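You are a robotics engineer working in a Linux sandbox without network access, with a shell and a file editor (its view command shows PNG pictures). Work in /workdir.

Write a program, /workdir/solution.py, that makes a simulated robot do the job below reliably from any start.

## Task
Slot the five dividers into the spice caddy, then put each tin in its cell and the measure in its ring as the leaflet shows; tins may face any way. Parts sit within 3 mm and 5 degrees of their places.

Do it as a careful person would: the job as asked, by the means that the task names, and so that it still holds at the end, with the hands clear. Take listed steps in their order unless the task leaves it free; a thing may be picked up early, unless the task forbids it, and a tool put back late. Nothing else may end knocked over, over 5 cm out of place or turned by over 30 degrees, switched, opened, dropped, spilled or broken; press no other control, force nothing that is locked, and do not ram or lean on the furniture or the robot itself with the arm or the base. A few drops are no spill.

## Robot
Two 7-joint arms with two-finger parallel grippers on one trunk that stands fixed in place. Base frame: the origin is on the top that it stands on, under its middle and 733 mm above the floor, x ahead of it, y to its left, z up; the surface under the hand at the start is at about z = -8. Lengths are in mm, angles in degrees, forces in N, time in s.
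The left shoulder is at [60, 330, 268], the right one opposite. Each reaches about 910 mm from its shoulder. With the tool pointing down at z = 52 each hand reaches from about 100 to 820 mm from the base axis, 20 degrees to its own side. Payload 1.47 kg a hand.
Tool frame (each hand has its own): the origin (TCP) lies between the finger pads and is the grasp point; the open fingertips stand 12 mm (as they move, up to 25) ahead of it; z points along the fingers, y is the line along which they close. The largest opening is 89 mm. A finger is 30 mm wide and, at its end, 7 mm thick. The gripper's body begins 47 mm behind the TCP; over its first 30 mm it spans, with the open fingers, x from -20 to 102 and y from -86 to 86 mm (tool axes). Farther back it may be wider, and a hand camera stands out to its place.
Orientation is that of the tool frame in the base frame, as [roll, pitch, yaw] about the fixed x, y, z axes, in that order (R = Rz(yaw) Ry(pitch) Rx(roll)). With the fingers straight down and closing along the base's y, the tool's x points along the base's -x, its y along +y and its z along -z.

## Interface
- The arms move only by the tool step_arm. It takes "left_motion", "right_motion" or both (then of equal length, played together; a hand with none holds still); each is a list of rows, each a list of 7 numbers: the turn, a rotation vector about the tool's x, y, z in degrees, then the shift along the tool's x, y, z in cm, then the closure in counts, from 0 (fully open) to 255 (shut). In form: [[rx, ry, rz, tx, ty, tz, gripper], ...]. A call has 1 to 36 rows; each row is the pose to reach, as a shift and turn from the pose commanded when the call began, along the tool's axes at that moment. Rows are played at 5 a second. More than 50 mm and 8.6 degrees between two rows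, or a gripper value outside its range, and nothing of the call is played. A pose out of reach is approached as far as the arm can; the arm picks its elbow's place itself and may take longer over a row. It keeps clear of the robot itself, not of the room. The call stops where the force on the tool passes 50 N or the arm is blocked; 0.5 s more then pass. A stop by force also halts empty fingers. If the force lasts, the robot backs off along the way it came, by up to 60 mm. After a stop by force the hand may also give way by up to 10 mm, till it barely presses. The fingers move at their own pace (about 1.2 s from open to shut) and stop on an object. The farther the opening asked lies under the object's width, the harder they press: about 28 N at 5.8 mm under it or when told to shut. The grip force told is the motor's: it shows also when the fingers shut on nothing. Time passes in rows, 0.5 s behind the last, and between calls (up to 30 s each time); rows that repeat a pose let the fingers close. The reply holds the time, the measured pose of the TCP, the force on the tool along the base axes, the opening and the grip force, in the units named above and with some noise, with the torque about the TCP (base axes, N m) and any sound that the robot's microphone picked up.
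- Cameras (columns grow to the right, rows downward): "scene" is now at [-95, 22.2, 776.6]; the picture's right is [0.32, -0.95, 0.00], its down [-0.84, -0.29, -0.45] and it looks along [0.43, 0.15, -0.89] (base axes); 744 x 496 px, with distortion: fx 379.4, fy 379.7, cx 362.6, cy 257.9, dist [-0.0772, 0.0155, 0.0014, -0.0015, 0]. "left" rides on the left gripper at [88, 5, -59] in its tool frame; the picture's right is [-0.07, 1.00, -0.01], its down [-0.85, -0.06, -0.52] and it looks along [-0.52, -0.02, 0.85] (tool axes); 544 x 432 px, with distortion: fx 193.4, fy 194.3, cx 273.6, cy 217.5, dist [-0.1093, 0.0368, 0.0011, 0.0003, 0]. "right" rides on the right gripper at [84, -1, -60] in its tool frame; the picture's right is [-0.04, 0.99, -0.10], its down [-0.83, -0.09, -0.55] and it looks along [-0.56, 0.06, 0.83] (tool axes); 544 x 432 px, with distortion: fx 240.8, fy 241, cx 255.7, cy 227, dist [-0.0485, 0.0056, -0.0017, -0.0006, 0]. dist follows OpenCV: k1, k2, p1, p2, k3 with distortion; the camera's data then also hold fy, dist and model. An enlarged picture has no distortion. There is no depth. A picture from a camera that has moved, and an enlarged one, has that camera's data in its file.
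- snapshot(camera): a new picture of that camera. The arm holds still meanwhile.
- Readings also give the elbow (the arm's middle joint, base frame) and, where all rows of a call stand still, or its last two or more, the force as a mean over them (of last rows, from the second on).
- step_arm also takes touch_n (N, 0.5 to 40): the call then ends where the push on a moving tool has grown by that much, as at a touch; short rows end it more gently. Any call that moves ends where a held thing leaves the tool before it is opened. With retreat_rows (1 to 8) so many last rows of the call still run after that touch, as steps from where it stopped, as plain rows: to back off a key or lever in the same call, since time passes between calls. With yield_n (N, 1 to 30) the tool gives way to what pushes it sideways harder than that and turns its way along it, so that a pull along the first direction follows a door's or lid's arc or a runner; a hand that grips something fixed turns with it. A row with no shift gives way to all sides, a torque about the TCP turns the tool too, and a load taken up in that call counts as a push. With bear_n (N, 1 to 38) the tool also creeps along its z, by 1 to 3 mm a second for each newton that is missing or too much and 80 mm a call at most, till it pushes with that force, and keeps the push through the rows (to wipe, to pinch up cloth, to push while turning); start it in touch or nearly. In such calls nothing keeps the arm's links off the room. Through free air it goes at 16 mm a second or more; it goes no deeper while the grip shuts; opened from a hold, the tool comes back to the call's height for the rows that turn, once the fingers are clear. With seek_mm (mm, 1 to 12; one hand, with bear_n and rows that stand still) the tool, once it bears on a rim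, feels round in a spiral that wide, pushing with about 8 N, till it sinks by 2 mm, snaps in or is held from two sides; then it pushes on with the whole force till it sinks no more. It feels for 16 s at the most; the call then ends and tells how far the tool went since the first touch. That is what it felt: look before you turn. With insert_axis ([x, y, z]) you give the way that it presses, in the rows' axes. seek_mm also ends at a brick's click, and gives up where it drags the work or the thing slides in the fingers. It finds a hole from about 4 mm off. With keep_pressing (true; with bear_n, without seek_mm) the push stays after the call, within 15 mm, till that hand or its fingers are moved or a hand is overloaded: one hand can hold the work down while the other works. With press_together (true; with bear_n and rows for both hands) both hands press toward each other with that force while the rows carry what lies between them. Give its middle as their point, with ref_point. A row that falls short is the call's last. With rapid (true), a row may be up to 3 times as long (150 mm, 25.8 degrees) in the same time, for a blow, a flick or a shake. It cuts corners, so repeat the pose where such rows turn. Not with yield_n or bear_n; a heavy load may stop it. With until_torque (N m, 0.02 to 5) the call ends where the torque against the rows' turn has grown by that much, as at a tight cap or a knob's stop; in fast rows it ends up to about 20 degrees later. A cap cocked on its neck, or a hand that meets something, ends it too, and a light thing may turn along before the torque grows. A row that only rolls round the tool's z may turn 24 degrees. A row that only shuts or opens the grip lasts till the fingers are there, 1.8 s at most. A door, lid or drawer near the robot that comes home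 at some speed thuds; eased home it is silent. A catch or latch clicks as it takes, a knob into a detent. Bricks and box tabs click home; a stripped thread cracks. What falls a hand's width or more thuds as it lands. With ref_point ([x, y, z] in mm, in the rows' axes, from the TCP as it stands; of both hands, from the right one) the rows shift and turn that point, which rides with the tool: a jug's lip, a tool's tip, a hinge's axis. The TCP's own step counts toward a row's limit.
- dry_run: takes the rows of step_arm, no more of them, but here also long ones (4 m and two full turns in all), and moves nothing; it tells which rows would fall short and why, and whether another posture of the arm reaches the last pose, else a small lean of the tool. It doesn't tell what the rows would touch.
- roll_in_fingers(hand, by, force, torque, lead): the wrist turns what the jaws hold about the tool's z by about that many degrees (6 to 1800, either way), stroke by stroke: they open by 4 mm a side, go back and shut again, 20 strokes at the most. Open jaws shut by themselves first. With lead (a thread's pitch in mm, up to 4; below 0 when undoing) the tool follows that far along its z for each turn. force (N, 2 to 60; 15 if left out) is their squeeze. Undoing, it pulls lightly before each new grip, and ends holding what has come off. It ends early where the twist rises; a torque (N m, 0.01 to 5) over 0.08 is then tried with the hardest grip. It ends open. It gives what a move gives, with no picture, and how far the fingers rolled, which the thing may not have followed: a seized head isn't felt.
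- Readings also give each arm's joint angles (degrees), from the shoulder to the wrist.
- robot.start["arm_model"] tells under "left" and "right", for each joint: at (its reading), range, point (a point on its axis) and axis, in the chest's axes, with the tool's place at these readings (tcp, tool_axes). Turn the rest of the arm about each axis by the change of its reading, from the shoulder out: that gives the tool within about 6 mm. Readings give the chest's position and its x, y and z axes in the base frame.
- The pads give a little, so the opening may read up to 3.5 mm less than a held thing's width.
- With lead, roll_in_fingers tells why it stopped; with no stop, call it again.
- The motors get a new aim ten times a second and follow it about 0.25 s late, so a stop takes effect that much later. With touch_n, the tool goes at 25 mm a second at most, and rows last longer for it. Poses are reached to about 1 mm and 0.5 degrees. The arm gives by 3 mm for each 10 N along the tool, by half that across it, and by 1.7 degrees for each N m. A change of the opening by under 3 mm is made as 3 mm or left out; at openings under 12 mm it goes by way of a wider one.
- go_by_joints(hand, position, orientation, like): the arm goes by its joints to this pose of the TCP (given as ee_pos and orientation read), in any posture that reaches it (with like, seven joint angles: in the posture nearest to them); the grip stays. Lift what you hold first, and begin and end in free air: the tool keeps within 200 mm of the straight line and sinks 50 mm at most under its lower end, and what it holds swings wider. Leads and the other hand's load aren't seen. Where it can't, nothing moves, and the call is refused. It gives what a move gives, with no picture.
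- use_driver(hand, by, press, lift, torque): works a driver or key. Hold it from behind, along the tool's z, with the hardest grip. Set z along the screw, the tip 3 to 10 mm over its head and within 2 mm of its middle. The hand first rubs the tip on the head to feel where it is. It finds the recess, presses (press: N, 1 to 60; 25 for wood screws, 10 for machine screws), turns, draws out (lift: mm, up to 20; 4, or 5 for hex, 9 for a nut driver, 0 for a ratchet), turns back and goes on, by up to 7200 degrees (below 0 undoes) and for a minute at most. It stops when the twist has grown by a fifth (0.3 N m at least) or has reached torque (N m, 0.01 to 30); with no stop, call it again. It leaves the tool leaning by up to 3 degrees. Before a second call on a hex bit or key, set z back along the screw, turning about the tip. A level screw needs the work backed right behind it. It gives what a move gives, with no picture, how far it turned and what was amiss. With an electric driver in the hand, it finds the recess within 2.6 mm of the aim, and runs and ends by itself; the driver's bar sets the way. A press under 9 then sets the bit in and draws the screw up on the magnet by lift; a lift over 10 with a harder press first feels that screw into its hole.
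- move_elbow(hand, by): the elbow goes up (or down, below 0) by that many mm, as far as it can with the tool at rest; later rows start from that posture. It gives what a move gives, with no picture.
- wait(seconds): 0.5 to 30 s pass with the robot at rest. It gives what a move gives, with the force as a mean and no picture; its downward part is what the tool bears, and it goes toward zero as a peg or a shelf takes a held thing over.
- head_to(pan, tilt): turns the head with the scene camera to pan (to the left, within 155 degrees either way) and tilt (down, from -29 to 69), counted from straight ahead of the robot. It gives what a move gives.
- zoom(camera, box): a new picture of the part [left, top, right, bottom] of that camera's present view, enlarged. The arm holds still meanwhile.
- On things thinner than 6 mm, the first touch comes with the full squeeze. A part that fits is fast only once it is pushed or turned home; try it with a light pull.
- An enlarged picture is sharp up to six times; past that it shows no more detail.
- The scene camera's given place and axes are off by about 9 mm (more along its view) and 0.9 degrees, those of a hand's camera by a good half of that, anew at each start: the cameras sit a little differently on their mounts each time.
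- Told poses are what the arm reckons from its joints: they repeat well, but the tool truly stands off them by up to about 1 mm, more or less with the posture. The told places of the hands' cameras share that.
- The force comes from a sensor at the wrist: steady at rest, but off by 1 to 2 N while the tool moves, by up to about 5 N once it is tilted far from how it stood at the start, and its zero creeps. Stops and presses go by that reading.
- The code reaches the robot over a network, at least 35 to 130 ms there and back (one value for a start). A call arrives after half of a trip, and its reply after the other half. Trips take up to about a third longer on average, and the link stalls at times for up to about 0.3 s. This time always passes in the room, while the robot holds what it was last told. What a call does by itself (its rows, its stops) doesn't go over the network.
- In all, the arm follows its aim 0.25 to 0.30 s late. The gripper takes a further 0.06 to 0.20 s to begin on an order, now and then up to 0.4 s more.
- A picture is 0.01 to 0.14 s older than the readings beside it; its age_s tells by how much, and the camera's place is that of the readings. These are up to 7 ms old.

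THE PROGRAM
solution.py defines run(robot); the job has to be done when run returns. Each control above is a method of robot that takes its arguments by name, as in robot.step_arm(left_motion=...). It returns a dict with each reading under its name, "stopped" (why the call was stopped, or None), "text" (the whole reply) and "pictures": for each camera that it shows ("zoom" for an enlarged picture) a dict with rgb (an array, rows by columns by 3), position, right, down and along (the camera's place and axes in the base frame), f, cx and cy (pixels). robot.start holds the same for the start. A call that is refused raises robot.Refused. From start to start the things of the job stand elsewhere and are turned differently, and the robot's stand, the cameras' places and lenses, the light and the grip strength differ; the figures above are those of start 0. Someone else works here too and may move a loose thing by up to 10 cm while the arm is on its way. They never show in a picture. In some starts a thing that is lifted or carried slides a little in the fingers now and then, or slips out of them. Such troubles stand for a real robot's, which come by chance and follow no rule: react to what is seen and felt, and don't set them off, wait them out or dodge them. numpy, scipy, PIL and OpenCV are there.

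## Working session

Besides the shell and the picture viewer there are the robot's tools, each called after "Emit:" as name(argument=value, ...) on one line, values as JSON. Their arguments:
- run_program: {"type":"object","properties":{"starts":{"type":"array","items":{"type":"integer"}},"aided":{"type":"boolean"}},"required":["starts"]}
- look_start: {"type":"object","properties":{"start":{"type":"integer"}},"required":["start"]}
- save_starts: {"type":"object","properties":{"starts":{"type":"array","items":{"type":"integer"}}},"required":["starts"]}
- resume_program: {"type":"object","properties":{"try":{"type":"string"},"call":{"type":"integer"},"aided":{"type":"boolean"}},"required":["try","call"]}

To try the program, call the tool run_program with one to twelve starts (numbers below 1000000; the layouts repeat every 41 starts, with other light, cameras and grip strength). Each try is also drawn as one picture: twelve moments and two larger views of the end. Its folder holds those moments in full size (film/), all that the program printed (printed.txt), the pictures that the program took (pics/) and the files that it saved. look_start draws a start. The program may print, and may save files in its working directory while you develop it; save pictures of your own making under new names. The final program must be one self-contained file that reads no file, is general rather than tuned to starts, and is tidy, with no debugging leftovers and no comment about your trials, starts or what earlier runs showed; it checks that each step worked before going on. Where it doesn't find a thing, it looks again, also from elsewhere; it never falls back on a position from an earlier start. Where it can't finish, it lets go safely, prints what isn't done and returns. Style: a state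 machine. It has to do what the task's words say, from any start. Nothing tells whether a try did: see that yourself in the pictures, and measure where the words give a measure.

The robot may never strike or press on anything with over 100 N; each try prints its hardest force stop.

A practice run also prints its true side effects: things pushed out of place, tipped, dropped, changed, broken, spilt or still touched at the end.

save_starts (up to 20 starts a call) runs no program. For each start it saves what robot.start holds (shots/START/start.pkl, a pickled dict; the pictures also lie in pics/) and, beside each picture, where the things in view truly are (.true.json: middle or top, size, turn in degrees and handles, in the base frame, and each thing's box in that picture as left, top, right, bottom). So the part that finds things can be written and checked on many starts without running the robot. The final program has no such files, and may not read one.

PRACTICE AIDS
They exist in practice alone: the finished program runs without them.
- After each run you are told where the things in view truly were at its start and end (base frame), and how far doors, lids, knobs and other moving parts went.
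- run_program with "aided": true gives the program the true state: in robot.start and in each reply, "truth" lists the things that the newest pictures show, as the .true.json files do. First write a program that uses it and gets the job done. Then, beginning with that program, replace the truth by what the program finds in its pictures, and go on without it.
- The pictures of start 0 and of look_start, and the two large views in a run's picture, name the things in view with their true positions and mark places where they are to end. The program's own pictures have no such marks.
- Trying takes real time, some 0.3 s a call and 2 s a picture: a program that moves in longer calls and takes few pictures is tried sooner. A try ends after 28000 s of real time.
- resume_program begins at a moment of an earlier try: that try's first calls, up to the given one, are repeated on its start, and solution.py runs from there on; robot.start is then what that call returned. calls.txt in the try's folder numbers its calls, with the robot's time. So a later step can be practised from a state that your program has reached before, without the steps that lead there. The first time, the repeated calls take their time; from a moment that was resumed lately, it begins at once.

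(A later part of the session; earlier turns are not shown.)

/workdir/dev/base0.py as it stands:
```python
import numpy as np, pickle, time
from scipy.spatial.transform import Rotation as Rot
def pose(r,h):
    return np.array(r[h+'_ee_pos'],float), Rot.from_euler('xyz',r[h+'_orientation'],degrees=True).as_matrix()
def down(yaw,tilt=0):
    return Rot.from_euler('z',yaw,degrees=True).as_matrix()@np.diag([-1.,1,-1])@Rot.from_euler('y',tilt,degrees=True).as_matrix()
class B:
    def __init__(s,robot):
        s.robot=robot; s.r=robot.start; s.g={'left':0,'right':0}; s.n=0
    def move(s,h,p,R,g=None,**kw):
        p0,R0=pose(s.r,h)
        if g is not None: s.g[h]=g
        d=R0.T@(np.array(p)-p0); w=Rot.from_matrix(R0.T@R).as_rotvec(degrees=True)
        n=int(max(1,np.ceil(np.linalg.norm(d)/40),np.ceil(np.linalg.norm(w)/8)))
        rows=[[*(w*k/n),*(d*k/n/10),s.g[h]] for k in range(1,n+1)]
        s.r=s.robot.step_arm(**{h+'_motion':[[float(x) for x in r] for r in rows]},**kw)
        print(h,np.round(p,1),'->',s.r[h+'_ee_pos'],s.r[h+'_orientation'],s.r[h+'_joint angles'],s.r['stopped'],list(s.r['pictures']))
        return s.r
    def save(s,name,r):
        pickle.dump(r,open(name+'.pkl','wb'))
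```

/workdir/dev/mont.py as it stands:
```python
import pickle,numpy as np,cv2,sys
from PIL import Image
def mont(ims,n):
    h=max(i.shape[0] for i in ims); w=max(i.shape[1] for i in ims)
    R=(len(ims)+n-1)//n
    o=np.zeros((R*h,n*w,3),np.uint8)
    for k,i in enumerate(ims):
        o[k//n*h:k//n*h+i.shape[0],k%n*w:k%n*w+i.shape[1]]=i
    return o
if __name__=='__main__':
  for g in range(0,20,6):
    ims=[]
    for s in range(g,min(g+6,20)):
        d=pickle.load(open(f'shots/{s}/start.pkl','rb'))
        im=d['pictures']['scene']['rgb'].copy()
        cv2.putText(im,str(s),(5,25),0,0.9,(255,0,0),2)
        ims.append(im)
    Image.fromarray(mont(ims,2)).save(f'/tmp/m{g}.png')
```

```bash
cd /workdir && ls -R runs/004_start0 | head -80; cut -c1-700 runs/004_start0/printed.txt; cat runs/004_start0/calls.txt | cut -c1-200
```

```text
runs/004_start0:
calls.txt
film
film.png
l1.pkl
l2.pkl
l3.pkl
l4.pkl
l5.pkl
l6.pkl
pics
printed.txt
solution.py
z1.pkl
z2.pkl
z3.pkl

runs/004_start0/film:
00_0s.png
01_0s.png
02_5s.png
03_5s.png
04_5s.png
05_5s.png
06_10s.png
07_10s.png
08_10s.png
09_10s.png
10_14s.png
11_14s.png

runs/004_start0/pics:
000_left.json
000_left.png
000_right.json
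000_right.png
000_scene.json
000_scene.png
003_scene.json
003_scene.png
004_zoom.json
004_zoom.png
005_zoom.json
005_zoom.png
006_zoom.json
006_zoom.png
008_left.json
008_left.png
009_zoom.json
009_zoom.png
012_left.json
012_left.png
013_zoom.json
013_zoom.png
015_left.json
015_left.png
016_zoom.json
016_zoom.png
[{'name': 'bamboo spice caddy', 'centre': [326.0, 167.0, 12.0], 'size': [312.0, 208.0, 40.0], 'yaw': -16.0, 'tilt': 0, 'foot_top_z': [-8.0, 32.0]}, {'name': 'long caddy divider', 'centre': [313.0, 608.0, 11.0], 'size': [259.0, 6.0, 29.0], 'yaw': -177.0, 'tilt': 0, 'foot_top_z': [-3.0, 26.0]}, {'name': 'long caddy divider', 'centre': [316.0, 561.0, 11.0], 'size': [259.0, 6.0, 29.0], 'yaw': -177.0, 'tilt': 0, 'foot_top_z': [-3.0, 26.0]}, {'name': 'short caddy divider', 'centre': [333.0, 515.0, 11.0], 'size': [196.0, 6.0, 29.0], 'yaw': -164.0, 'tilt': 0, 'foot_top_z': [-3.0, 26.0]}, {'name': 'short caddy divider', 'centre': [322.0, 467.0, 11.0], 'size': [196.0, 6.0, 29.0], 'yaw': -177.0, 'tilt'
left [350 450 200] -> [350.1, 450.5, 199.6] [-179.7, -30.0, 179.9] [75.5, -39.3, -78.3, 122.9, -32.7, 100.7, -165.0] None []
t: 2.0
left_ee_pos: [350.1, 450.5, 199.6]
left_orientation: [-179.7, -30.0, 179.9]
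left_wrist_force: [0.6, -1.2, 0.3]
left_moment: [0.14, 0.03, -0.09]
left_grip_width: 88.8
left_finger_force: 0.0
left_joint angles: [75.5, -39.3, -78.3, 122.9, -32.7, 100.7, -165.0]
left_elbow: [65.2, 515.0, 501.0]
right_ee_pos: [370.3, -128.5, 316.1]
right_orientation: [-180.0, 0.0, 180.0]
right_wrist_force: [0.0, 0.1, 0.0]
right_moment: [-0.01, 0.0, 0.01]
right_grip_width: 88.8
right_finger_force: 0.1
right_joint angles: [55.4, -22.6, -18.4, 123.4, -7.1, 78.2, -140.2]
right_elbow: [35.9, -394.2, 557.9]
left joints allow a turn about the tool's z of: [60.0, -360.0]
chest position: [0.0, 0.1, 268.2]
chest axes: [[1.0, -0.0001, -0.0001], [0.0001, 1.0, 0.0], [0.0001, 0.0, 1.0]]
head pan, tilt: [18.9, 63.2] 2.247246265411377
{'stopped': None, 't': 2.0, 'left_ee_pos': [350.1, 450.5, 199.6], 'left_orientation': [-179.7, -30.0, 179.9], 'left_wrist_force': [0.6, -1.2, 0.3], 'left_moment': [0.14, 0.03, -0.09], 'left_grip_width': 88.8, 'left_finger_force': 0.0, 'left_joint angles': [75.5, -39.3, -78.3, 122.9, -32.7, 100.7, -165.0], 'left_elbow': [65.2, 515.0, 501.0], 'right_ee_pos': [370.3, -128.5, 316.1], 'right_orientation': [-180.0, 0.0, 180.0], 'right_wrist_force': [0.0, 0.1, 0.0], 'right_moment': [-0.01, 0.0, 0.01], 'right_grip_width': 88.8, 'right_finger_force': 0.1, 'right_joint angles': [55.4, -22.6, -18.4, 123.4, -7.1, 78.2, -140.2], 'right_elbow': [35.9, -394.2, 557.9], "left joints allow a turn about the to
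right [ 350 -300  300] -> [349.9, -300.1, 300.4] [-180.0, 0.0, 180.0] [44.5, -43.3, -27.4, 136.9, -18.5, 83.5, -153.9] None []
taken 0.9997127056121826 dict_keys(['stopped', 'text', 'taken', 'truth', 'pictures'])
2.78 times; it has an f, cx and cy of its own {'position': array([-95. ,  22.2, 776.6]), 'right': array([ 0.3242, -0.946 ,  0.    ]), 'down': array([-0.844 , -0.2893, -0.4516]), 'along': array([ 0.4272,  0.1464, -0.8922]), 'f': 1055.9, 'cx': 261.5, 'cy': 661.7, 'age_s': 0.032, 'rgb': (500, 744, 3)}
left [380 500 120] -> [379.4, 500.5, 119.8] [-179.8, -30.1, 179.8] [87.4, -47.2, -96.3, 118.7, -44.7, 95.7, -165.7] None []
1.86 times; it has an f, cx and cy of its own {'position': array([333.1, 507.1, 214.3]), 'right': array([ 0.0652,  0.9976, -0.0234]), 'down': array([ 0.9976, -0.0646,  0.0277]), 'along': array([ 0.0261, -0.0251, -0.9994]), 'f': 359.0, 'cx': 275.6, 'cy': 221.4, 'age_s': 0.041, 'rgb': (435, 544, 3)}
left [350 400 100] -> [350.5, 400.0, 99.7] [-180.0, 10.4, -89.5] [42.6, -33.3, -53.0, 159.4, -48.2, 52.7, -61.3] None []
left [380 167 150] -> [379.1, 166.2, 151.2] [-179.9, -30.1, 179.5] [126.4, -36.7, -96.2, 120.5, -19.0, 83.1, -136.3] None []
{'stopped': None, 'text': 'left hand would fall short: row 1, 2 (row 1: joint 1 at its end (1 is at the shoulder); short by 12.0 mm and 0.0 degrees; no clear posture reaches the last pose from here)', 'left hand would fall short': 'row 1, 2 (row 1: joint 1 at its end (1 is at the shoulder); short by 12.0 mm and 0.0 degrees; no clear posture reaches the last pose from here)', 'truth': [{'name': 'bamboo spice caddy', 'centre': [326.0, 167.0, 12.0], 'size': [312.0, 208.0, 40.0], 'yaw': -16.0, 'tilt': 0, 'foot_top_z': [-8.0, 32.0]}, {'name': 'long caddy divider', 'centre': [313.0, 608.0, 11.0], 'size': [259.0, 6.0,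 29.0], 'yaw': -177.0, 'tilt': 0, 'foot_top_z': [-3.0, 26.0]}, {'name': 'long cadd
1 2.0 s step_arm
2 4.5 s step_arm
3 4.7 s snapshot
4 4.8 s zoom
5 5.0 s zoom
6 5.1 s zoom
7 6.6 s step_arm
8 6.7 s snapshot
9 6.9 s zoom
10 10.2 s step_arm
11 10.3 s snapshot
12 10.5 s zoom
13 13.8 s step_arm
14 13.9 s snapshot
15 14.1 s zoom
16 14.2 s dry_run
```

View /workdir/runs/004_start0/film.png

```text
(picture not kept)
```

```bash
cd /workdir && cat > dev/m.py <<'E'
import sys; sys.path.insert(0,'/workdir/dev')
from mont import *
n=int(sys.argv[1]); sc=float(sys.argv[2])
ims=[]
for f in sys.argv[3:]:
    im=np.array(Image.open(f).convert('RGB'))
    if sc!=1: im=cv2.resize(im,None,fx=sc,fy=sc,interpolation=cv2.INTER_AREA if sc<1 else cv2.INTER_CUBIC)
    cv2.putText(im,f.split('/')[-1][:-4],(3,14),0,0.5,(255,0,0),1)
    ims.append(im)
Image.fromarray(mont(ims,n)).save('/tmp/m.png')
E
python3 dev/m.py 2 1 runs/004_start0/pics/00{4,5,6}_zoom.png; cp /tmp/m.png /tmp/m1.png;  python3 dev/m.py 3 1 runs/004_start0/pics/{008_left,012_left,015_left,009_zoom,013_zoom,016_zoom}.png
```

```text
(no output)
```

View /tmp/m1.png

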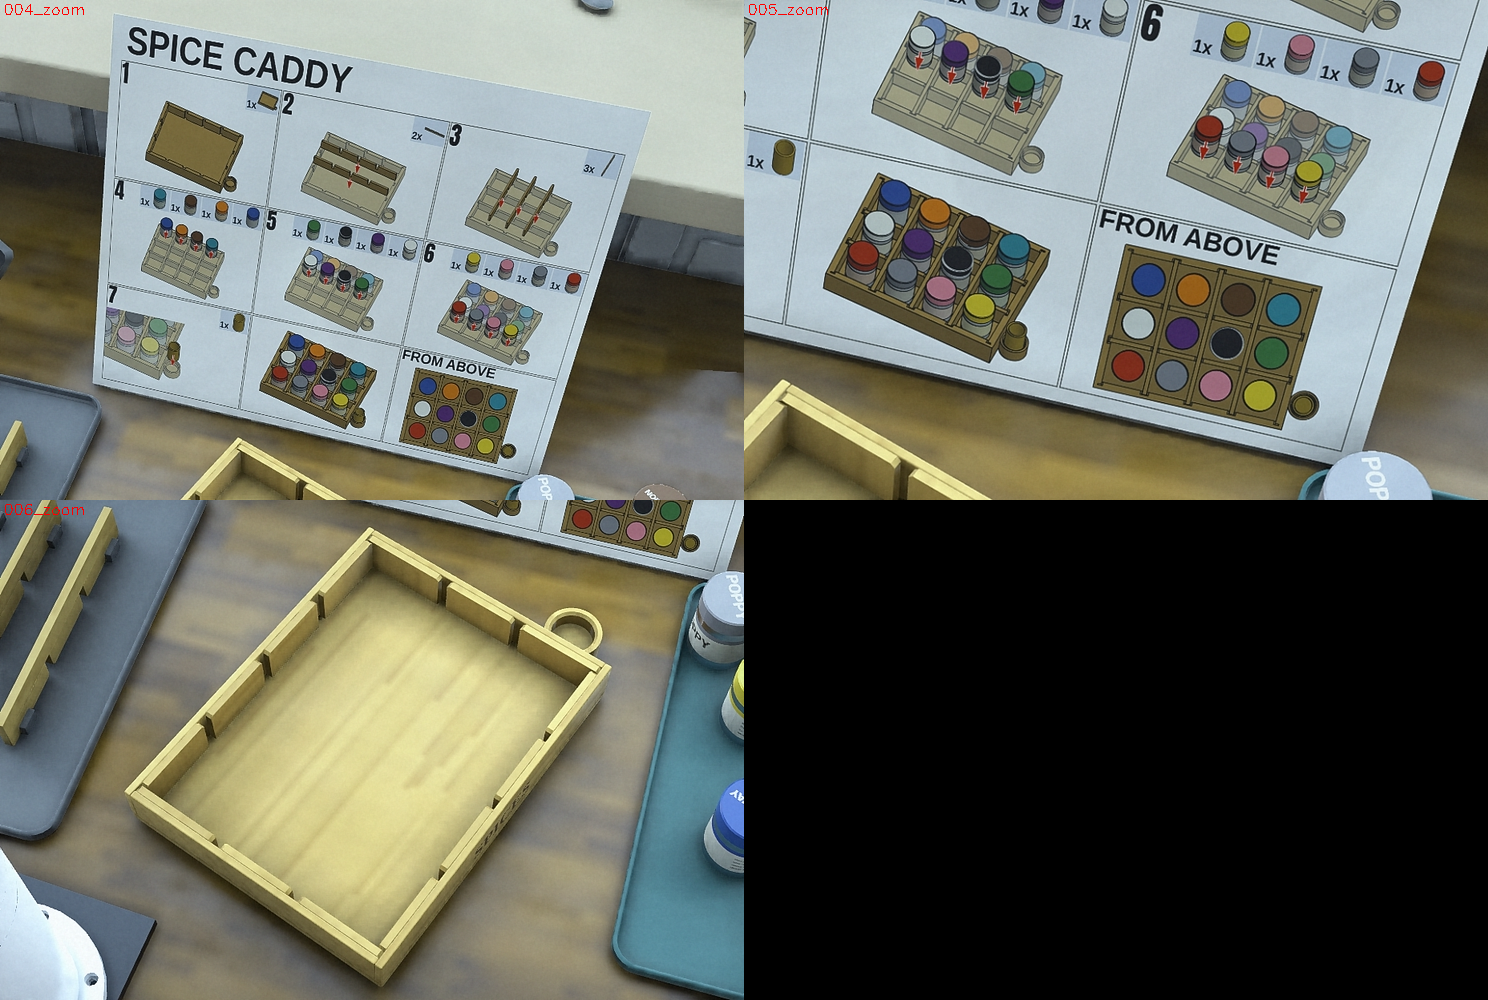

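View /tmp/m.png

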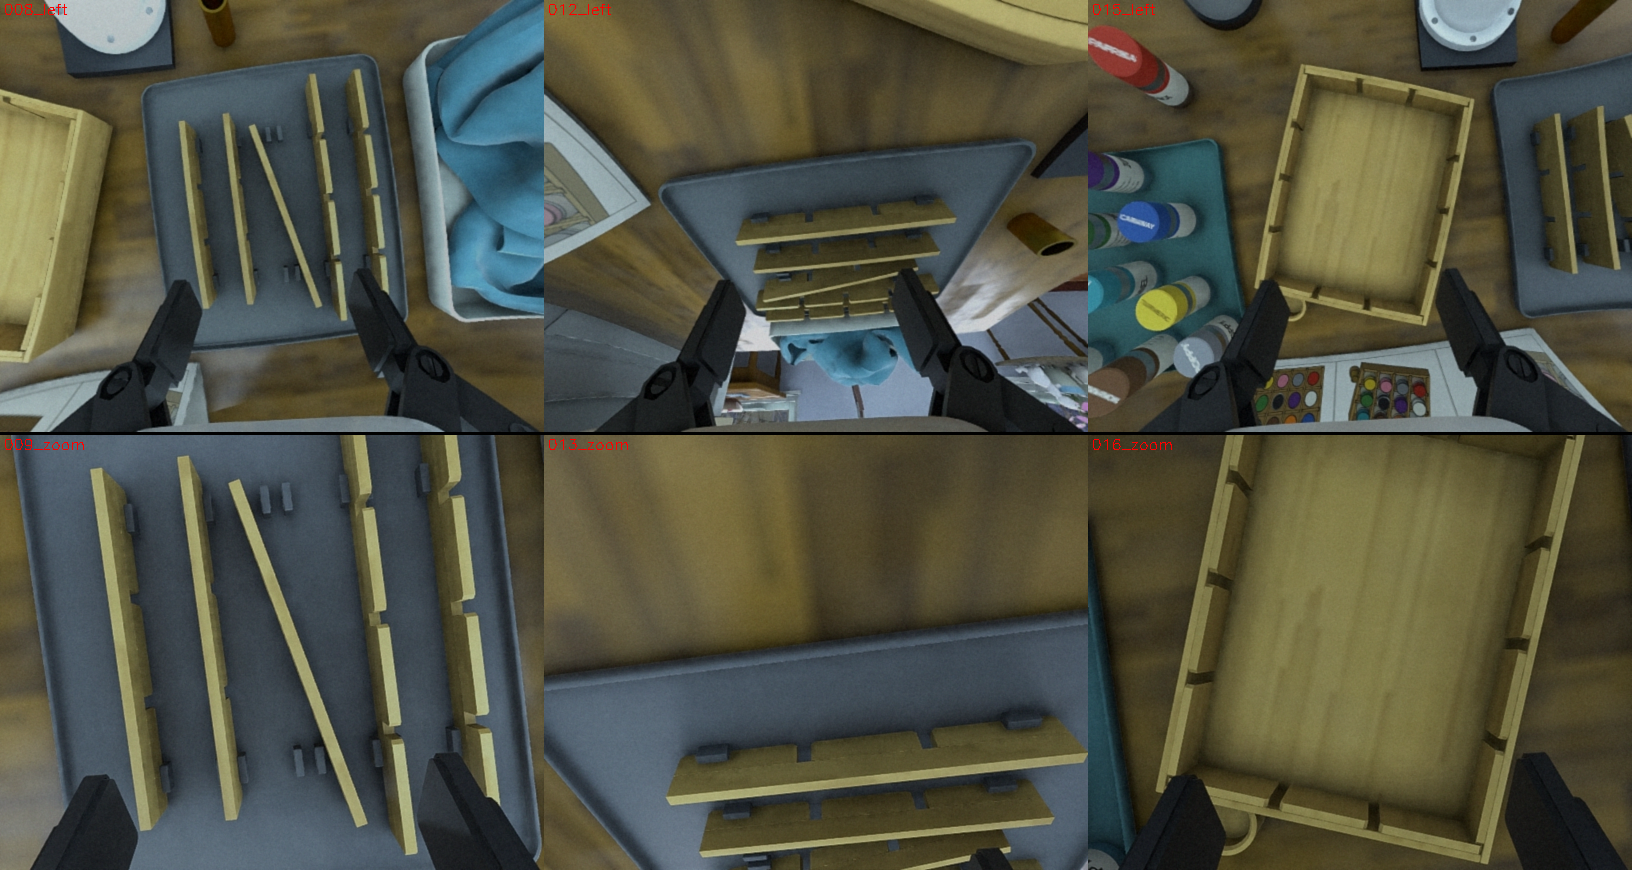

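```bash
cd /workdir && cat >> dev/base0.py <<'E'
from scipy.optimize import least_squares
class Kin:
    def __init__(s,start,h):
        m=start['arm_model'][h]
        s.at=np.array(m['at']); s.rng=np.array(m['range']); s.pt=np.array(m['point'])+start['chest position']; s.ax=np.array(m['axis']); s.ax/=np.linalg.norm(s.ax,axis=1)[:,None]
        s.tcp=np.array(m['tcp'])+start['chest position']; s.R=np.array(m['tool_axes']).T
    def fk(s,q):
        R=np.eye(3); t=np.zeros(3)
        for i in range(7):
            r=Rot.from_rotvec(s.ax[i]*np.radians(q[i]-s.at[i])).as_matrix()
            t=t+R@(s.pt[i]-r@s.pt[i]); R=R@r
        return R@s.tcp+t,R@s.R
    def ik(s,p,R,h):
        sg=-1 if h=='left' else 1
        az=np.degrees(np.arctan2(p[1]-s.pt[0][1],p[0]-s.pt[0][0]))*sg
        best=None
        for q7 in(-120,0,120):
            def f(q):
                a,b=s.fk(q)
                return np.r_[a-p,Rot.from_matrix(b@R.T).as_rotvec()*300,q[2]*.05]
            r=least_squares(f,[az,0,0,70,0,70,q7],bounds=(s.rng[:,0],s.rng[:,1]))
            if best is None or r.cost<best.cost: best=r
        return best.x,best.cost
def goj(b,h,p,R):
    q,c=Kin(b.robot.start,h).ik(np.array(p,float),R,h)
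    try:
        b.r=b.robot.go_by_joints(hand=h,position=[float(x) for x in p],orientation=Rot.from_matrix(R).as_euler('xyz',degrees=True).tolist(),like=q.tolist())
        print('goj',h,p,q.round(1),round(c,2),'->',b.r[h+'_ee_pos'],b.r[h+'_orientation'],b.r[h+'_joint angles'],b.r['stopped'],b.r['t'])
    except b.robot.Refused as e: print('refused',e,q.round(1),c)
E
cat > /tmp/c.py <<'E'
exec(open('dev/base0.py').read())
for s in [0,2,4,17]:
  d=pickle.load(open(f'shots/{s}/start.pkl','rb'))
  for h in('left','right'):
    k=Kin(d,h)
    print(s,h,d[h+'_ee_pos'],d[h+'_orientation'],d[h+'_joint angles'],d[h+'_elbow'],k.fk(np.zeros(7))[0].round(1),k.fk(np.zeros(7))[1].round(2).tolist())
    print('   ',k.ik(np.array([450,330. if h=='left' else -330,50]),down(0),h))
for s in range(48):
  d=pickle.load(open(f'shots/{s}/start.pkl','rb'))
  o=[]
  for h in('left','right'):
    p,R=pose(d,h); c=d['pictures'][h]
    o+=[np.round(p).astype(int).tolist(),np.round(d[h+'_orientation']).astype(int).tolist()[2],(R.T@(c['position']-p)).round().astype(int).tolist(),(R.T@c['along']).round(2).tolist(),int(c['f'])]
  print(s,*o,c['rgb'].shape[:2],c['model'])
E
python3 /tmp/c.py
```

```text
0 left [413.2, 208.1, 259.1] [-179.9, 0.1, -180.0] [72.1, -29.3, -44.9, 130.7, -21.2, 72.1, -142.1] [61.1, 447.2, 541.9] [ -41.   330.1 1150.5] [[-1.0, -0.0, -0.0], [0.0, -1.0, 0.0], [-0.0, 0.0, 1.0]]
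    (array([ -34.91099272,    5.90179378,   34.20097131,  145.36434244,
         -6.71889291,   29.92609654, -175.        ]), np.float64(1.491256810381442))
0 right [370.3, -128.5, 316.2] [-180.0, 0.0, 180.0] [55.4, -22.6, -18.4, 123.4, -7.1, 78.2, -140.2] [35.9, -394.2, 557.9] [ -40.9 -330.  1150.5] [[-1.0, -0.0, -0.0], [0.0, -1.0, -0.0], [-0.0, -0.0, 1.0]]
    (array([ 34.80195045,   5.89562754, -34.10873532, 145.37502804,
         6.70389318,  29.91525224, 175.        ]), np.float64(1.4831268340209818))
2 left [585.6, 299.0, 120.5] [180.0, 0.2, 180.0] [-49.0, 31.5, 59.2, 111.2, -32.7, 55.9, -154.3] [208.9, 433.2, 504.2] [ -41.2  330.  1150.3] [[-1.0, -0.0, -0.0], [0.0, -1.0, 0.0], [-0.0, 0.0, 1.0]]
    (array([ -34.97778511,    5.88538998,   34.27583545,  145.35074714,
         -6.70661576,   29.95936676, -175.        ]), np.float64(1.4979608741946469))
2 right [636.8, -176.8, 120.2] [180.0, 0.0, 180.0] [-20.4, 39.4, 45.4, 92.2, -30.9, 61.6, -146.5] [273.9, -370.1, 471.0] [ -41.1 -330.  1150.2] [[-1.0, -0.0, -0.0], [0.0, -1.0, -0.0], [-0.0, -0.0, 1.0]]
    (array([ 35.05048023,   5.90021565, -34.33575317, 145.36335305,
         6.73690813,  29.93795703, 175.        ]), np.float64(1.5029947116357176))
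4 left [327.2, 629.0, 120.0] [-180.0, 0.0, 180.0] [-35.0, -3.7, -13.2, 140.5, -1.2, 43.1, 132.7] [78.8, 358.1, 564.1] [ -41.2  329.9 1150.3] [[-1.0, -0.0, -0.0], [0.0, -1.0, 0.0], [-0.0, 0.0, 1.0]]
    (array([ 35.08075087,   5.85916838, -34.38658791, 145.38935251,
         6.70423276,  29.94873544, 175.        ]), np.float64(1.5077879326448125))
4 right [373.7, -118.2, 119.9] [-180.0, 0.0, 180.0] [40.7, -7.6, -6.7, 144.9, -1.3, 42.8, -144.9] [74.1, -326.1, 565.1] [ -41.  -330.2 1150.4] [[-1.0, -0.0, 0.0], [0.0, -1.0, -0.0], [0.0, -0.0, 1.0]]
    (array([ -35.00522903,    5.87758943,   34.31905906,  145.36439931,
         -6.70606506,   29.9451903 , -175.        ]), np.float64(1.5017057445495143))
17 left [323.2, 632.0, 119.7] [-180.0, 0.0, 180.0] [-35.7, -3.7, -13.3, 140.5, -1.2, 43.1, 132.0] [79.0, 358.2, 564.1] [ -40.7  330.  1150.3] [[-1.0, 0.0, 0.0], [-0.0, -1.0, -0.0], [0.0, -0.0, 1.0]]
    (array([ -35.39048956,    5.84208275,   34.66357079,  145.41499515,
         -6.73035676,   29.95001281, -175.        ]), np.float64(1.5323350004083494))
17 right [521.3, -114.2, 129.8] [-180.0, 0.0, 180.0] [-9.2, 17.3, 36.5, 116.0, -13.2, 50.7, -145.5] [191.1, -319.9, 535.0] [ -41.1 -330.  1150.3] [[-1.0, -0.0, -0.0], [0.0, -1.0, 0.0], [-0.0, 0.0, 1.0]]
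    (array([ -35.2379408 ,    5.86134072,   34.51433279,  145.39099949,
         -6.73046419,   29.94929626, -175.        ]), np.float64(1.5189461262111954))
0 [413, 208, 259] -180 [87, 6, -59] [-0.52, -0.02, 0.85] 193 [370, -128, 316] 180 [84, 0, -60] [-0.56, 0.06, 0.83] 240 (432, 544) radial
1 [430, 504, 339] -180 [94, -2, -63] [-0.45, -0.07, 0.89] 208 [462, -20, 351] -180 [91, 3, -65] [-0.52, -0.0, 0.85] 252 (432, 544) radial
2 [586, 299, 120] 180 [89, -1, -61] [-0.53, -0.03, 0.85] 185 [637, -177, 120] 180 [95, 4, -63] [-0.44, 0.03, 0.9] 190 (432, 544) radial
3 [438, 147, 297] -180 [91, -4, -59] [-0.44, 0.06, 0.89] 209 [522, -298, 243] -180 [93, 4, -58] [-0.47, 0.03, 0.88] 240 (432, 544) radial
4 [327, 629, 120] 180 [83, -4, -59] [-0.55, 0.04, 0.83] 222 [374, -118, 120] 180 [84, 6, -60] [-0.51, -0.0, 0.86] 227 (432, 544) radial
5 [429, 175, 264] -180 [89, -4, -61] [-0.52, 0.07, 0.85] 226 [439, -144, 288] -180 [94, 6, -61] [-0.45, 0.07, 0.89] 190 (432, 544) radial
6 [376, 319, 326] -180 [87, 3, -60] [-0.55, 0.04, 0.83] 210 [449, -114, 284] 180 [94, 2, -62] [-0.45, -0.02, 0.89] 204 (432, 544) radial
7 [520, 374, 154] 180 [90, 2, -56] [-0.53, 0.02, 0.84] 189 [625, -139, 158] -180 [93, -5, -60] [-0.58, -0.05, 0.81] 205 (432, 544) radial
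8 [298, 652, 119] -180 [90, -2, -58] [-0.48, 0.03, 0.88] 209 [530, -67, 120] 180 [93, 5, -61] [-0.55, 0.04, 0.83] 206 (432, 544) radial
9 [489, 215, 162] -180 [88, 5, -62] [-0.54, -0.01, 0.84] 218 [494, -202, 155] 180 [87, 2, -58] [-0.5, -0.03, 0.87] 223 (432, 544) radial
10 [556, 359, 120] -180 [88, 5, -62] [-0.45, -0.06, 0.89] 223 [491, -160, 170] 180 [89, 1, -60] [-0.5, -0.03, 0.86] 182 (432, 544) radial
11 [437, 151, 250] 180 [87, -2, -59] [-0.54, -0.0, 0.84] 225 [358, -159, 335] 180 [87, -2, -59] [-0.46, -0.02, 0.89] 235 (432, 544) radial
12 [569, 294, 120] -180 [84, 1, -58] [-0.48, 0.04, 0.88] 208 [598, -253, 131] 180 [92, 4, -64] [-0.53, 0.04, 0.85] 194 (432, 544) radial
13 [432, 165, 258] 180 [90, 6, -64] [-0.51, 0.03, 0.86] 217 [344, -188, 345] -180 [92, -2, -60] [-0.58, 0.05, 0.81] 217 (432, 544) radial
14 [543, 181, 120] -180 [87, -2, -62] [-0.56, 0.05, 0.83] 202 [520, -262, 138] -180 [89, -5, -59] [-0.48, -0.0, 0.88] 188 (432, 544) radial
15 [315, 638, 120] 180 [87, -2, -62] [-0.55, 0.03, 0.83] 188 [368, -134, 120] 180 [92, 0, -64] [-0.48, 0.02, 0.88] 208 (432, 544) radial
16 [380, 95, 304] 180 [88, -4, -64] [-0.54, -0.02, 0.84] 205 [549, -330, 216] -180 [84, 7, -60] [-0.53, 0.01, 0.85] 208 (432, 544) radial
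17 [323, 632, 120] 180 [87, 4, -59] [-0.46, -0.06, 0.89] 205 [521, -114, 130] 180 [89, -2, -60] [-0.44, -0.01, 0.9] 221 (432, 544) radial
18 [579, 275, 120] -180 [90, 3, -60] [-0.47, -0.07, 0.88] 214 [574, -113, 133] -180 [94, 4, -63] [-0.45, -0.02, 0.89] 198 (432, 544) radial
19 [480, 266, 171] -180 [87, 5, -57] [-0.51, -0.03, 0.86] 220 [526, -93, 120] 180 [90, -4, -63] [-0.49, -0.0, 0.87] 223 (432, 544) radial
20 [517, 314, 120] 180 [91, 4, -61] [-0.48, -0.03, 0.88] 179 [530, -68, 171] 180 [87, 3, -61] [-0.54, -0.01, 0.84] 217 (432, 544) radial
21 [419, 255, 120] -180 [95, -1, -63] [-0.5, 0.04, 0.86] 217 [589, -219, 171] -180 [88, -5, -64] [-0.55, 0.07, 0.83] 173 (432, 544) radial
22 [484, 353, 235] -180 [91, 4, -61] [-0.53, 0.05, 0.85] 253 [457, -70, 257] -180 [85, -2, -61] [-0.54, -0.07, 0.84] 208 (432, 544) radial
23 [531, 239, 120] -180 [90, 2, -58] [-0.53, 0.02, 0.85] 210 [555, -251, 120] 180 [91, 7, -62] [-0.49, 0.02, 0.87] 238 (432, 544) radial
24 [523, 225, 120] -180 [85, 6, -59] [-0.45, -0.01, 0.89] 181 [529, -210, 120] -180 [88, 3, -62] [-0.53, 0.01, 0.85] 219 (432, 544) radial
25 [612, 189, 120] -180 [89, 0, -63] [-0.59, -0.06, 0.81] 226 [341, -193, 120] 180 [91, 1, -64] [-0.59, -0.03, 0.81] 190 (432, 544) radial
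26 [375, 110, 345] 180 [85, 1, -59] [-0.52, -0.07, 0.85] 207 [400, -233, 290] 180 [86, 2, -63] [-0.52, -0.05, 0.85] 191 (432, 544) radial
27 [550, 276, 120] 180 [81, -1, -58] [-0.58, -0.07, 0.81] 203 [508, -157, 175] 180 [91, -4, -58] [-0.55, -0.05, 0.84] 204 (432, 544) radial
28 [292, 656, 120] -180 [85, -1, -61] [-0.5, -0.01, 0.86] 243 [527, -88, 153] 180 [90, 6, -59] [-0.47, 0.03, 0.88] 213 (432, 544) radial
29 [263, 676, 119] 180 [91, 7, -60] [-0.48, 0.0, 0.88] 193 [582, -83, 120] -180 [92, 7, -63] [-0.58, 0.06, 0.81] 214 (432, 544) radial
30 [296, 653, 142] 180 [83, 2, -58] [-0.47, -0.04, 0.88] 180 [527, -84, 120] 180 [95, -4, -63] [-0.45, -0.06, 0.89] 206 (432, 544) radial
31 [593, 241, 120] 180 [89, 5, -63] [-0.57, -0.04, 0.82] 201 [541, -156, 120] -180 [91, -4, -60] [-0.56, -0.02, 0.83] 198 (432, 544) radial
32 [68, 731, 283] 180 [84, -3, -60] [-0.46, -0.06, 0.89] 192 [386, 61, 346] -180 [86, 4, -63] [-0.45, 0.05, 0.89] 226 (432, 544) radial
33 [395, 490, 327] 180 [91, 7, -61] [-0.47, 0.0, 0.88] 212 [462, -5, 260] -180 [91, 0, -61] [-0.47, -0.04, 0.88] 196 (432, 544) radial
34 [528, 403, 120] 180 [92, 4, -64] [-0.56, -0.02, 0.83] 218 [560, -141, 120] 180 [91, -4, -58] [-0.57, -0.01, 0.82] 205 (432, 544) radial
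35 [586, 260, 128] -180 [89, 3, -59] [-0.51, 0.0, 0.86] 232 [603, -215, 173] -180 [91, 2, -59] [-0.51, 0.03, 0.86] 228 (432, 544) radial
36 [136, 723, 270] 180 [87, -1, -62] [-0.56, 0.01, 0.83] 209 [463, 6, 328] -180 [94, -2, -64] [-0.47, 0.02, 0.88] 192 (432, 544) radial
37 [518, 219, 146] 180 [91, 6, -58] [-0.57, -0.04, 0.82] 222 [596, -212, 121] -180 [86, -2, -62] [-0.52, -0.01, 0.85] 199 (432, 544) radial
38 [368, 280, 120] -180 [92, 1, -61] [-0.55, -0.05, 0.83] 192 [519, -127, 120] 180 [88, -4, -64] [-0.46, 0.05, 0.89] 224 (432, 544) radial
39 [479, 364, 177] 180 [85, 6, -59] [-0.47, -0.0, 0.88] 187 [527, -82, 120] 180 [87, -2, -62] [-0.52, 0.05, 0.86] 208 (432, 544) radial
40 [526, 212, 144] -180 [92, 1, -62] [-0.58, 0.03, 0.82] 190 [480, -310, 169] 180 [92, -3, -60] [-0.59, -0.06, 0.81] 202 (432, 544) radial
41 [418, 197, 244] -180 [85, -3, -57] [-0.51, 0.06, 0.86] 218 [373, -120, 320] 180 [93, 2, -60] [-0.57, -0.03, 0.82] 215 (432, 544) radial
42 [404, 498, 318] 180 [92, 2, -59] [-0.44, -0.06, 0.9] 208 [527, 24, 267] -180 [87, -5, -64] [-0.5, -0.0, 0.86] 222 (432, 544) radial
43 [366, 284, 120] -180 [90, 6, -63] [-0.49, -0.06, 0.87] 228 [522, -162, 145] -180 [91, 3, -62] [-0.56, 0.04, 0.82] 188 (432, 544) radial
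44 [444, 132, 280] -180 [92, 6, -63] [-0.44, -0.03, 0.9] 242 [412, -212, 261] 180 [94, 4, -62] [-0.51, -0.03, 0.86] 213 (432, 544) radial
45 [327, 629, 120] -180 [91, 5, -63] [-0.53, -0.06, 0.84] 238 [516, -138, 120] -180 [83, -3, -58] [-0.45, -0.06, 0.89] 198 (432, 544) radial
46 [429, 174, 296] 180 [92, -1, -59] [-0.56, -0.04, 0.83] 208 [425, -184, 291] 180 [86, -4, -59] [-0.58, -0.04, 0.81] 218 (432, 544) radial
47 [446, 342, 349] 180 [88, 6, -61] [-0.45, -0.0, 0.9] 241 [454, -94, 242] 180 [92, 3, -62] [-0.57, 0.02, 0.82] 211 (432, 544) radial
```

```bash
cd /workdir && cat dev/base0.py > solution.py; cat >> solution.py <<'E'
def proj(c,P):
    d=np.asarray(P)-c['position']; x=d@c['right']/(d@c['along']); y=d@c['down']/(d@c['along'])
    if 'dist' in c:
        k1,k2,p1,p2,k3=c['dist']; r=x*x+y*y; g=1+k1*r+k2*r*r
        x,y=x*g+2*p1*x*y+p2*(r+2*x*x),y*g+p1*(r+2*y*y)+2*p2*x*y
    return np.array([c['cx']+c['f']*x,c['cy']+c.get('fy',c['f'])*y])
def run(robot):
    b=B(robot)
    T=robot.start['truth']; cad=T[0]; c=np.array(cad['centre']); z0=cad['foot_top_z'][0]
    h='left' if z0>-100 else 'right'; o='right' if h=='left' else 'left'
    sg=1 if h=='left' else -1
    log=[]
    def pic(name,box=None,hh=None):
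        hh=hh or h
        r=robot.snapshot(camera=hh) if box is None else robot.zoom(camera=hh,box=[float(x) for x in box])
        p=list(r['pictures'].values())[0]; p=dict(p); p['name']=name; p['hand']=hh; p['tool']=pose(b.r,hh) if hh!='scene' else None; p['text']=r['text']; p['box']=box
        print(name,box,r['text'],p['rgb'].shape,p['f'],p['cx'],p['cy'])
        log.append(p); return p
    p,R=pose(b.r,o); b.move(o,[p[0],p[1],max(p[2],300)],R)
    p,R=pose(b.r,h); b.move(h,[p[0],p[1],max(p[2],300)],R)
    goj(b,o,[400,-sg*450,300],down(180))
    goj(b,h,[c[0],c[1],300],down(180))
    az=np.degrees(np.arctan2(c[1]-sg*330,c[0]-60))
    for yaw,tilt,hh in[(0,0,200),(-60,15,150),(-130,0,120),(0,25,120),(60,15,150),(130,0,120)]:
        b.move(h,[c[0],c[1],z0+hh],down(180+az+yaw,tilt))
        s=pic(f'cal{yaw}_{tilt}')
        pic(f'calz{yaw}_{tilt}',[122,40,422,280])
    a=np.radians(cad['yaw']); ex=np.array([np.cos(a),np.sin(a),0]); ey=np.array([-ex[1],ex[0],0]); sc=cad['size'][0]/312
    c0=c-ex*20*sc; c0[2]=z0+40*sc
    for name,pt in[('slotL',c0+ex*130*sc-ey*32*sc),('ring',c0+ex*155*sc-ey*64*sc),('slotS',c0+ey*98*sc)]:
        for k,(yaw,tilt) in enumerate([(90,30),(-90,30)]):
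            R=down(180+az+yaw,tilt)
            cam=pt+[0,0,150]
            b.move(h,cam-R@[88,0,-60]+[0,0,30],R)
            b.move(h,cam-R@[88,0,-60],R)
            s=pic(name+str(k)); u,v=proj(s,pt)
            pic(name+'z'+str(k),[u-45,v-36,u+45,v+36])
    b.move(h,[c[0],c[1],z0+200],down(180+az))
    for dx,dy in[(0,300),(100,400),(-100,300),(0,0),(0,-150),(0,0)]:
        b.move(h,[c[0]+dx,c[1]+sg*dy,z0+200],down(180+az))
        pic(f'm{dx}_{dy}')
    pic('out',[-50,-40,200,160]); pic('thin',[200,50,260,400]); pic('full',[0,0,544,432]);pic('tiny',[200,200,220,216])
    pickle.dump(log,open('log.pkl','wb'))
E
```

```text
(no output)
```

Emit:
run_program(starts=[0,2], aided=true)

```text
start 0: the program crashed; ended at 62 s after 60 calls; force stops 0; side effects: none; picture: runs/005_start0/film.png
truly, at the start (base frame, mm): bamboo spice caddy middle [326.0, 167.0, 12.0], turned -16.0 degrees; long caddy divider middle [313.0, 608.0, 11.0], turned -177.0 degrees; long caddy divider middle [316.0, 561.0, 11.0], turned -177.0 degrees; short caddy divider middle [333.0, 515.0, 11.0], turned -164.0 degrees; short caddy divider middle [322.0, 467.0, 11.0], turned -177.0 degrees; short caddy divider middle [324.0, 420.0, 11.0], turned -177.0 degrees; caraway tin middle [318.0, -80.0, 26.0], turned 67.0 degrees; cayenne tin middle [306.0, -257.0, 26.0], turned 86.0 degrees; cinnamon tin middle [497.0, -124.0, 26.0], turned 53.0 degrees; fennel tin middle [392.0, -146.0, 26.0], turned 141.0 degrees; garlic tin middle [500.0, -220.0, 26.0], turned 54.0 degrees; juniper tin middle [252.0, -150.0, 26.0], turned -114.0 degrees; nigella tin middle [196.0, -242.0, 22.0], turned 167.0 degrees; oregano tin middle [324.0, -168.0, 26.0], turned -100.0 degrees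; paprika tin middle [136.0, -80.0, 22.0], turned 69.0 degrees; poppy tin middle [475.0, -32.0, 26.0], turned -156.0 degrees
truly, at the end (base frame, mm): bamboo spice caddy middle [326.0, 167.0, 12.0], turned -16.0 degrees; long caddy divider middle [313.0, 608.0, 11.0], turned -177.0 degrees; long caddy divider middle [316.0, 561.0, 11.0], turned -177.0 degrees; short caddy divider middle [333.0, 515.0, 11.0], turned -164.0 degrees; short caddy divider middle [322.0, 467.0, 11.0], turned -177.0 degrees; short caddy divider middle [324.0, 420.0, 11.0], turned -177.0 degrees; caraway tin middle [318.0, -80.0, 26.0], turned 67.0 degrees; cayenne tin middle [306.0, -257.0, 26.0], turned 86.0 degrees; cinnamon tin middle [497.0, -124.0, 26.0], turned 53.0 degrees; fennel tin middle [392.0, -146.0, 26.0], turned 141.0 degrees; garlic tin middle [500.0, -220.0, 26.0], turned 54.0 degrees; juniper tin middle [252.0, -150.0, 26.0], turned -114.0 degrees; nigella tin middle [196.0, -242.0, 22.0], turned 167.0 degrees; oregano tin middle [324.0, -168.0, 26.0], turned -100.0 degrees; paprika tin middle [136.0, -80.0, 22.0], turned 69.0 degrees; poppy tin middle [475.0, -32.0, 26.0], turned -156.0 degrees
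[357.9 306.1  86. ] -> [357.9, 306.1, 86.3] [-179.9, -30.0, -121.6] [70.4, 96.5, -103.6, 138.2, 77.9, 133.5, 167.5] None []
slotS1 None taken (432, 544, 3) 193.4 273.6 217.5
slotSz1 [np.float64(226.1212914556242), np.float64(177.02533006871138), np.float64(316.1212914556242), np.float64(249.02533006871138)] 5.98 times; it has an f, cx and cy of its own (435, 544, 3) 1156.0 287.2 245.0
left [326. 167. 192.] -> [355.1, 292.5, 96.5] [177.8, -27.4, -112.3] [66.8, 117.8, -113.8, 141.0, 86.2, 153.3, 175.5] None []
left [326. 467. 192.] -> [354.0, 296.3, 98.1] [177.8, -27.6, -111.5] [66.1, 117.4, -114.0, 141.1, 85.4, 153.3, 175.0] None []
m0_300 None taken (432, 544, 3) 193.4 273.6 217.5
left [426. 567. 192.] -> [355.2, 305.5, 101.8] [177.1, -26.9, -109.2] [64.1, 117.6, -115.0, 140.6, 84.5, 153.4, 175.3] None []
m100_400 None taken (432, 544, 3) 193.4 273.6 217.5
left [226. 467. 192.] -> [351.3, 310.0, 104.6] [176.8, -26.4, -107.5] [63.6, 117.4, -115.5, 141.2, 83.1, 153.1, 175.3] None []
m-100_300 None taken (432, 544, 3) 193.4 273.6 217.5
left [326. 167. 192.] -> [350.8, 311.2, 105.9] [176.8, -26.4, -107.1] [63.4, 117.3, -115.6, 141.3, 82.9, 153.1, 175.4] None []
m0_0 None taken (432, 544, 3) 193.4 273.6 217.5
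left [326.  17. 192.] -> [350.1, 310.6, 106.9] [176.8, -26.4, -107.1] [63.4, 117.2, -115.8, 141.4, 82.5, 153.1, 175.2] None []
m0_-150 None taken (432, 544, 3) 193.4 273.6 217.5
left [326. 167. 192.] -> [349.0, 310.5, 107.6] [176.8, -26.4, -106.6] [63.5, 117.2, -116.0, 141.7, 82.3, 153.2, 175.5] None []
m0_0 None taken (432, 544, 3) 193.4 273.6 217.5
Traceback (most recent call last):
  File "solution.py", line 91, in run
    pic('out',[-50,-40,200,160]); pic('thin',[200,50,260,400]); pic('full',[0,0,544,432]);pic('tiny',[200,200,220,216])
    ~~~^^^^^^^^^^^^^^^^^^^^^^^^^
  File "solution.py", line 64, in pic
    r=robot.snapshot(camera=hh) if box is None else robot.zoom(camera=hh,box=[float(x) for x in box])
                                                    ~~~~~~~~~~^^^^^^^^^^^^^^^^^^^^^^^^^^^^^^^^^^^^^^^
Refused: -50.0 is not a number from 0 to 544

start 2: the program crashed; ended at 68 s after 60 calls; force stops 0; side effects: none; picture: runs/005_start2/film.png
truly, at the start (base frame, mm): bamboo spice caddy middle [534.0, -50.0, -163.0], turned -17.0 degrees; long caddy divider middle [477.0, -492.0, -164.0], turned -11.0 degrees; long caddy divider middle [480.0, -429.0, -164.0], turned -12.0 degrees; short caddy divider middle [489.0, -388.0, -164.0], turned -12.0 degrees; short caddy divider middle [498.0, -347.0, -164.0], turned -12.0 degrees; short caddy divider middle [507.0, -306.0, -164.0], turned -12.0 degrees; caraway tin middle [401.0, 369.0, -151.0], turned -173.0 degrees; cayenne tin middle [581.0, 363.0, -151.0], turned -11.0 degrees; cinnamon tin middle [396.0, 288.0, -151.0], turned 146.0 degrees; fennel tin middle [481.0, 167.0, -151.0], turned 24.0 degrees; garlic tin middle [449.0, 331.0, -151.0], turned -112.0 degrees; juniper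 tin middle [755.0, 208.0, -155.0], turned 70.0 degrees; nigella tin middle [482.0, 284.0, -151.0], turned -2.0 degrees; oregano tin middle [625.0, 186.0, -151.0], turned -156.0 degrees; paprika tin middle [777.0, 276.0, -155.0], turned -158.0 degrees; poppy tin middle [579.0, 276.0, -151.0], turned 85.0 degrees
truly, at the end (base frame, mm): bamboo spice caddy middle [534.0, -50.0, -163.0], turned -17.0 degrees; long caddy divider middle [477.0, -492.0, -164.0], turned -11.0 degrees; long caddy divider middle [480.0, -429.0, -164.0], turned -12.0 degrees; short caddy divider middle [489.0, -388.0, -164.0], turned -12.0 degrees; short caddy divider middle [498.0, -347.0, -164.0], turned -12.0 degrees; short caddy divider middle [507.0, -306.0, -164.0], turned -12.0 degrees; caraway tin middle [401.0, 369.0, -151.0], turned -173.0 degrees; cayenne tin middle [581.0, 363.0, -151.0], turned -11.0 degrees; cinnamon tin middle [396.0, 288.0, -151.0], turned 146.0 degrees; fennel tin middle [481.0, 167.0, -151.0], turned 24.0 degrees; garlic tin middle [449.0, 331.0, -151.0], turned -112.0 degrees; juniper tin middle [755.0, 208.0, -155.0], turned 70.0 degrees; nigella tin middle [482.0, 284.0, -151.0], turned -2.0 degrees; oregano tin middle [625.0, 186.0, -151.0], turned -156.0 degrees; paprika tin middle [777.0, 276.0, -155.0], turned -158.0 degrees; poppy tin middle [579.0, 276.0, -151.0], turned 85.0 degrees
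3.8, 36.2, 61.7, 95.8] None []
right [519.   79.1 -91.1] -> [519.1, 79.2, -91.3] [-179.9, -30.0, -59.4] [84.8, 83.7, -56.4, 70.7, 36.5, 60.3, 97.5] None []
slotS1 None taken (432, 544, 3) 190.0 274.8 218.7
slotSz1 [np.float64(219.83056350111923), np.float64(199.3070709275557), np.float64(309.83056350111923), np.float64(271.30707092755574)] 5.97 times; it has an f, cx and cy of its own (435, 544, 3) 1134.6 332.8 117.0
right [534. -50.  19.] -> [534.4, -50.2, 19.4] [179.8, 0.1, 30.8] [63.4, 39.3, -36.1, 107.5, 32.2, 43.9, -21.3] None []
right [ 534. -350.   19.] -> [532.7, -348.9, 18.1] [-179.9, -0.2, 30.5] [40.1, 29.3, -41.7, 126.2, 34.1, 35.9, -57.1] None []
m0_300 None taken (432, 544, 3) 190.0 274.8 218.7
right [ 634. -450.   19.] -> [633.9, -450.4, 18.5] [-179.8, 0.2, 30.5] [20.0, 46.1, -38.2, 97.4, 35.9, 49.6, -64.3] None []
m100_400 None taken (432, 544, 3) 190.0 274.8 218.7
right [ 434. -350.   19.] -> [432.8, -349.8, 18.0] [179.8, -0.2, 30.4] [53.4, 14.2, -52.3, 148.2, 27.1, 25.2, -53.3] None []
m-100_300 None taken (432, 544, 3) 190.0 274.8 218.7
right [534. -50.  19.] -> [534.6, -50.3, 18.1] [179.8, 0.2, 30.5] [63.5, 39.6, -36.2, 107.4, 32.5, 44.1, -21.1] None []
m0_0 None taken (432, 544, 3) 190.0 274.8 218.7
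right [534. 100.  19.] -> [534.4, 99.5, 20.5] [-179.7, 0.0, 30.6] [65.8, 53.2, -33.2, 81.1, 32.6, 55.3, -6.1] None []
m0_-150 None taken (432, 544, 3) 190.0 274.8 218.7
right [534. -50.  19.] -> [532.6, -48.9, 19.0] [-179.9, 0.0, 30.8] [63.9, 39.3, -36.5, 107.8, 33.1, 43.9, -21.8] None []
m0_0 None taken (432, 544, 3) 190.0 274.8 218.7
Traceback (most recent call last):
  File "solution.py", line 91, in run
    pic('out',[-50,-40,200,160]); pic('thin',[200,50,260,400]); pic('full',[0,0,544,432]);pic('tiny',[200,200,220,216])
    ~~~^^^^^^^^^^^^^^^^^^^^^^^^^
  File "solution.py", line 64, in pic
    r=robot.snapshot(camera=hh) if box is None else robot.zoom(camera=hh,box=[float(x) for x in box])
                                                    ~~~~~~~~~~^^^^^^^^^^^^^^^^^^^^^^^^^^^^^^^^^^^^^^^
Refused: -50.0 is not a number from 0 to 544
```

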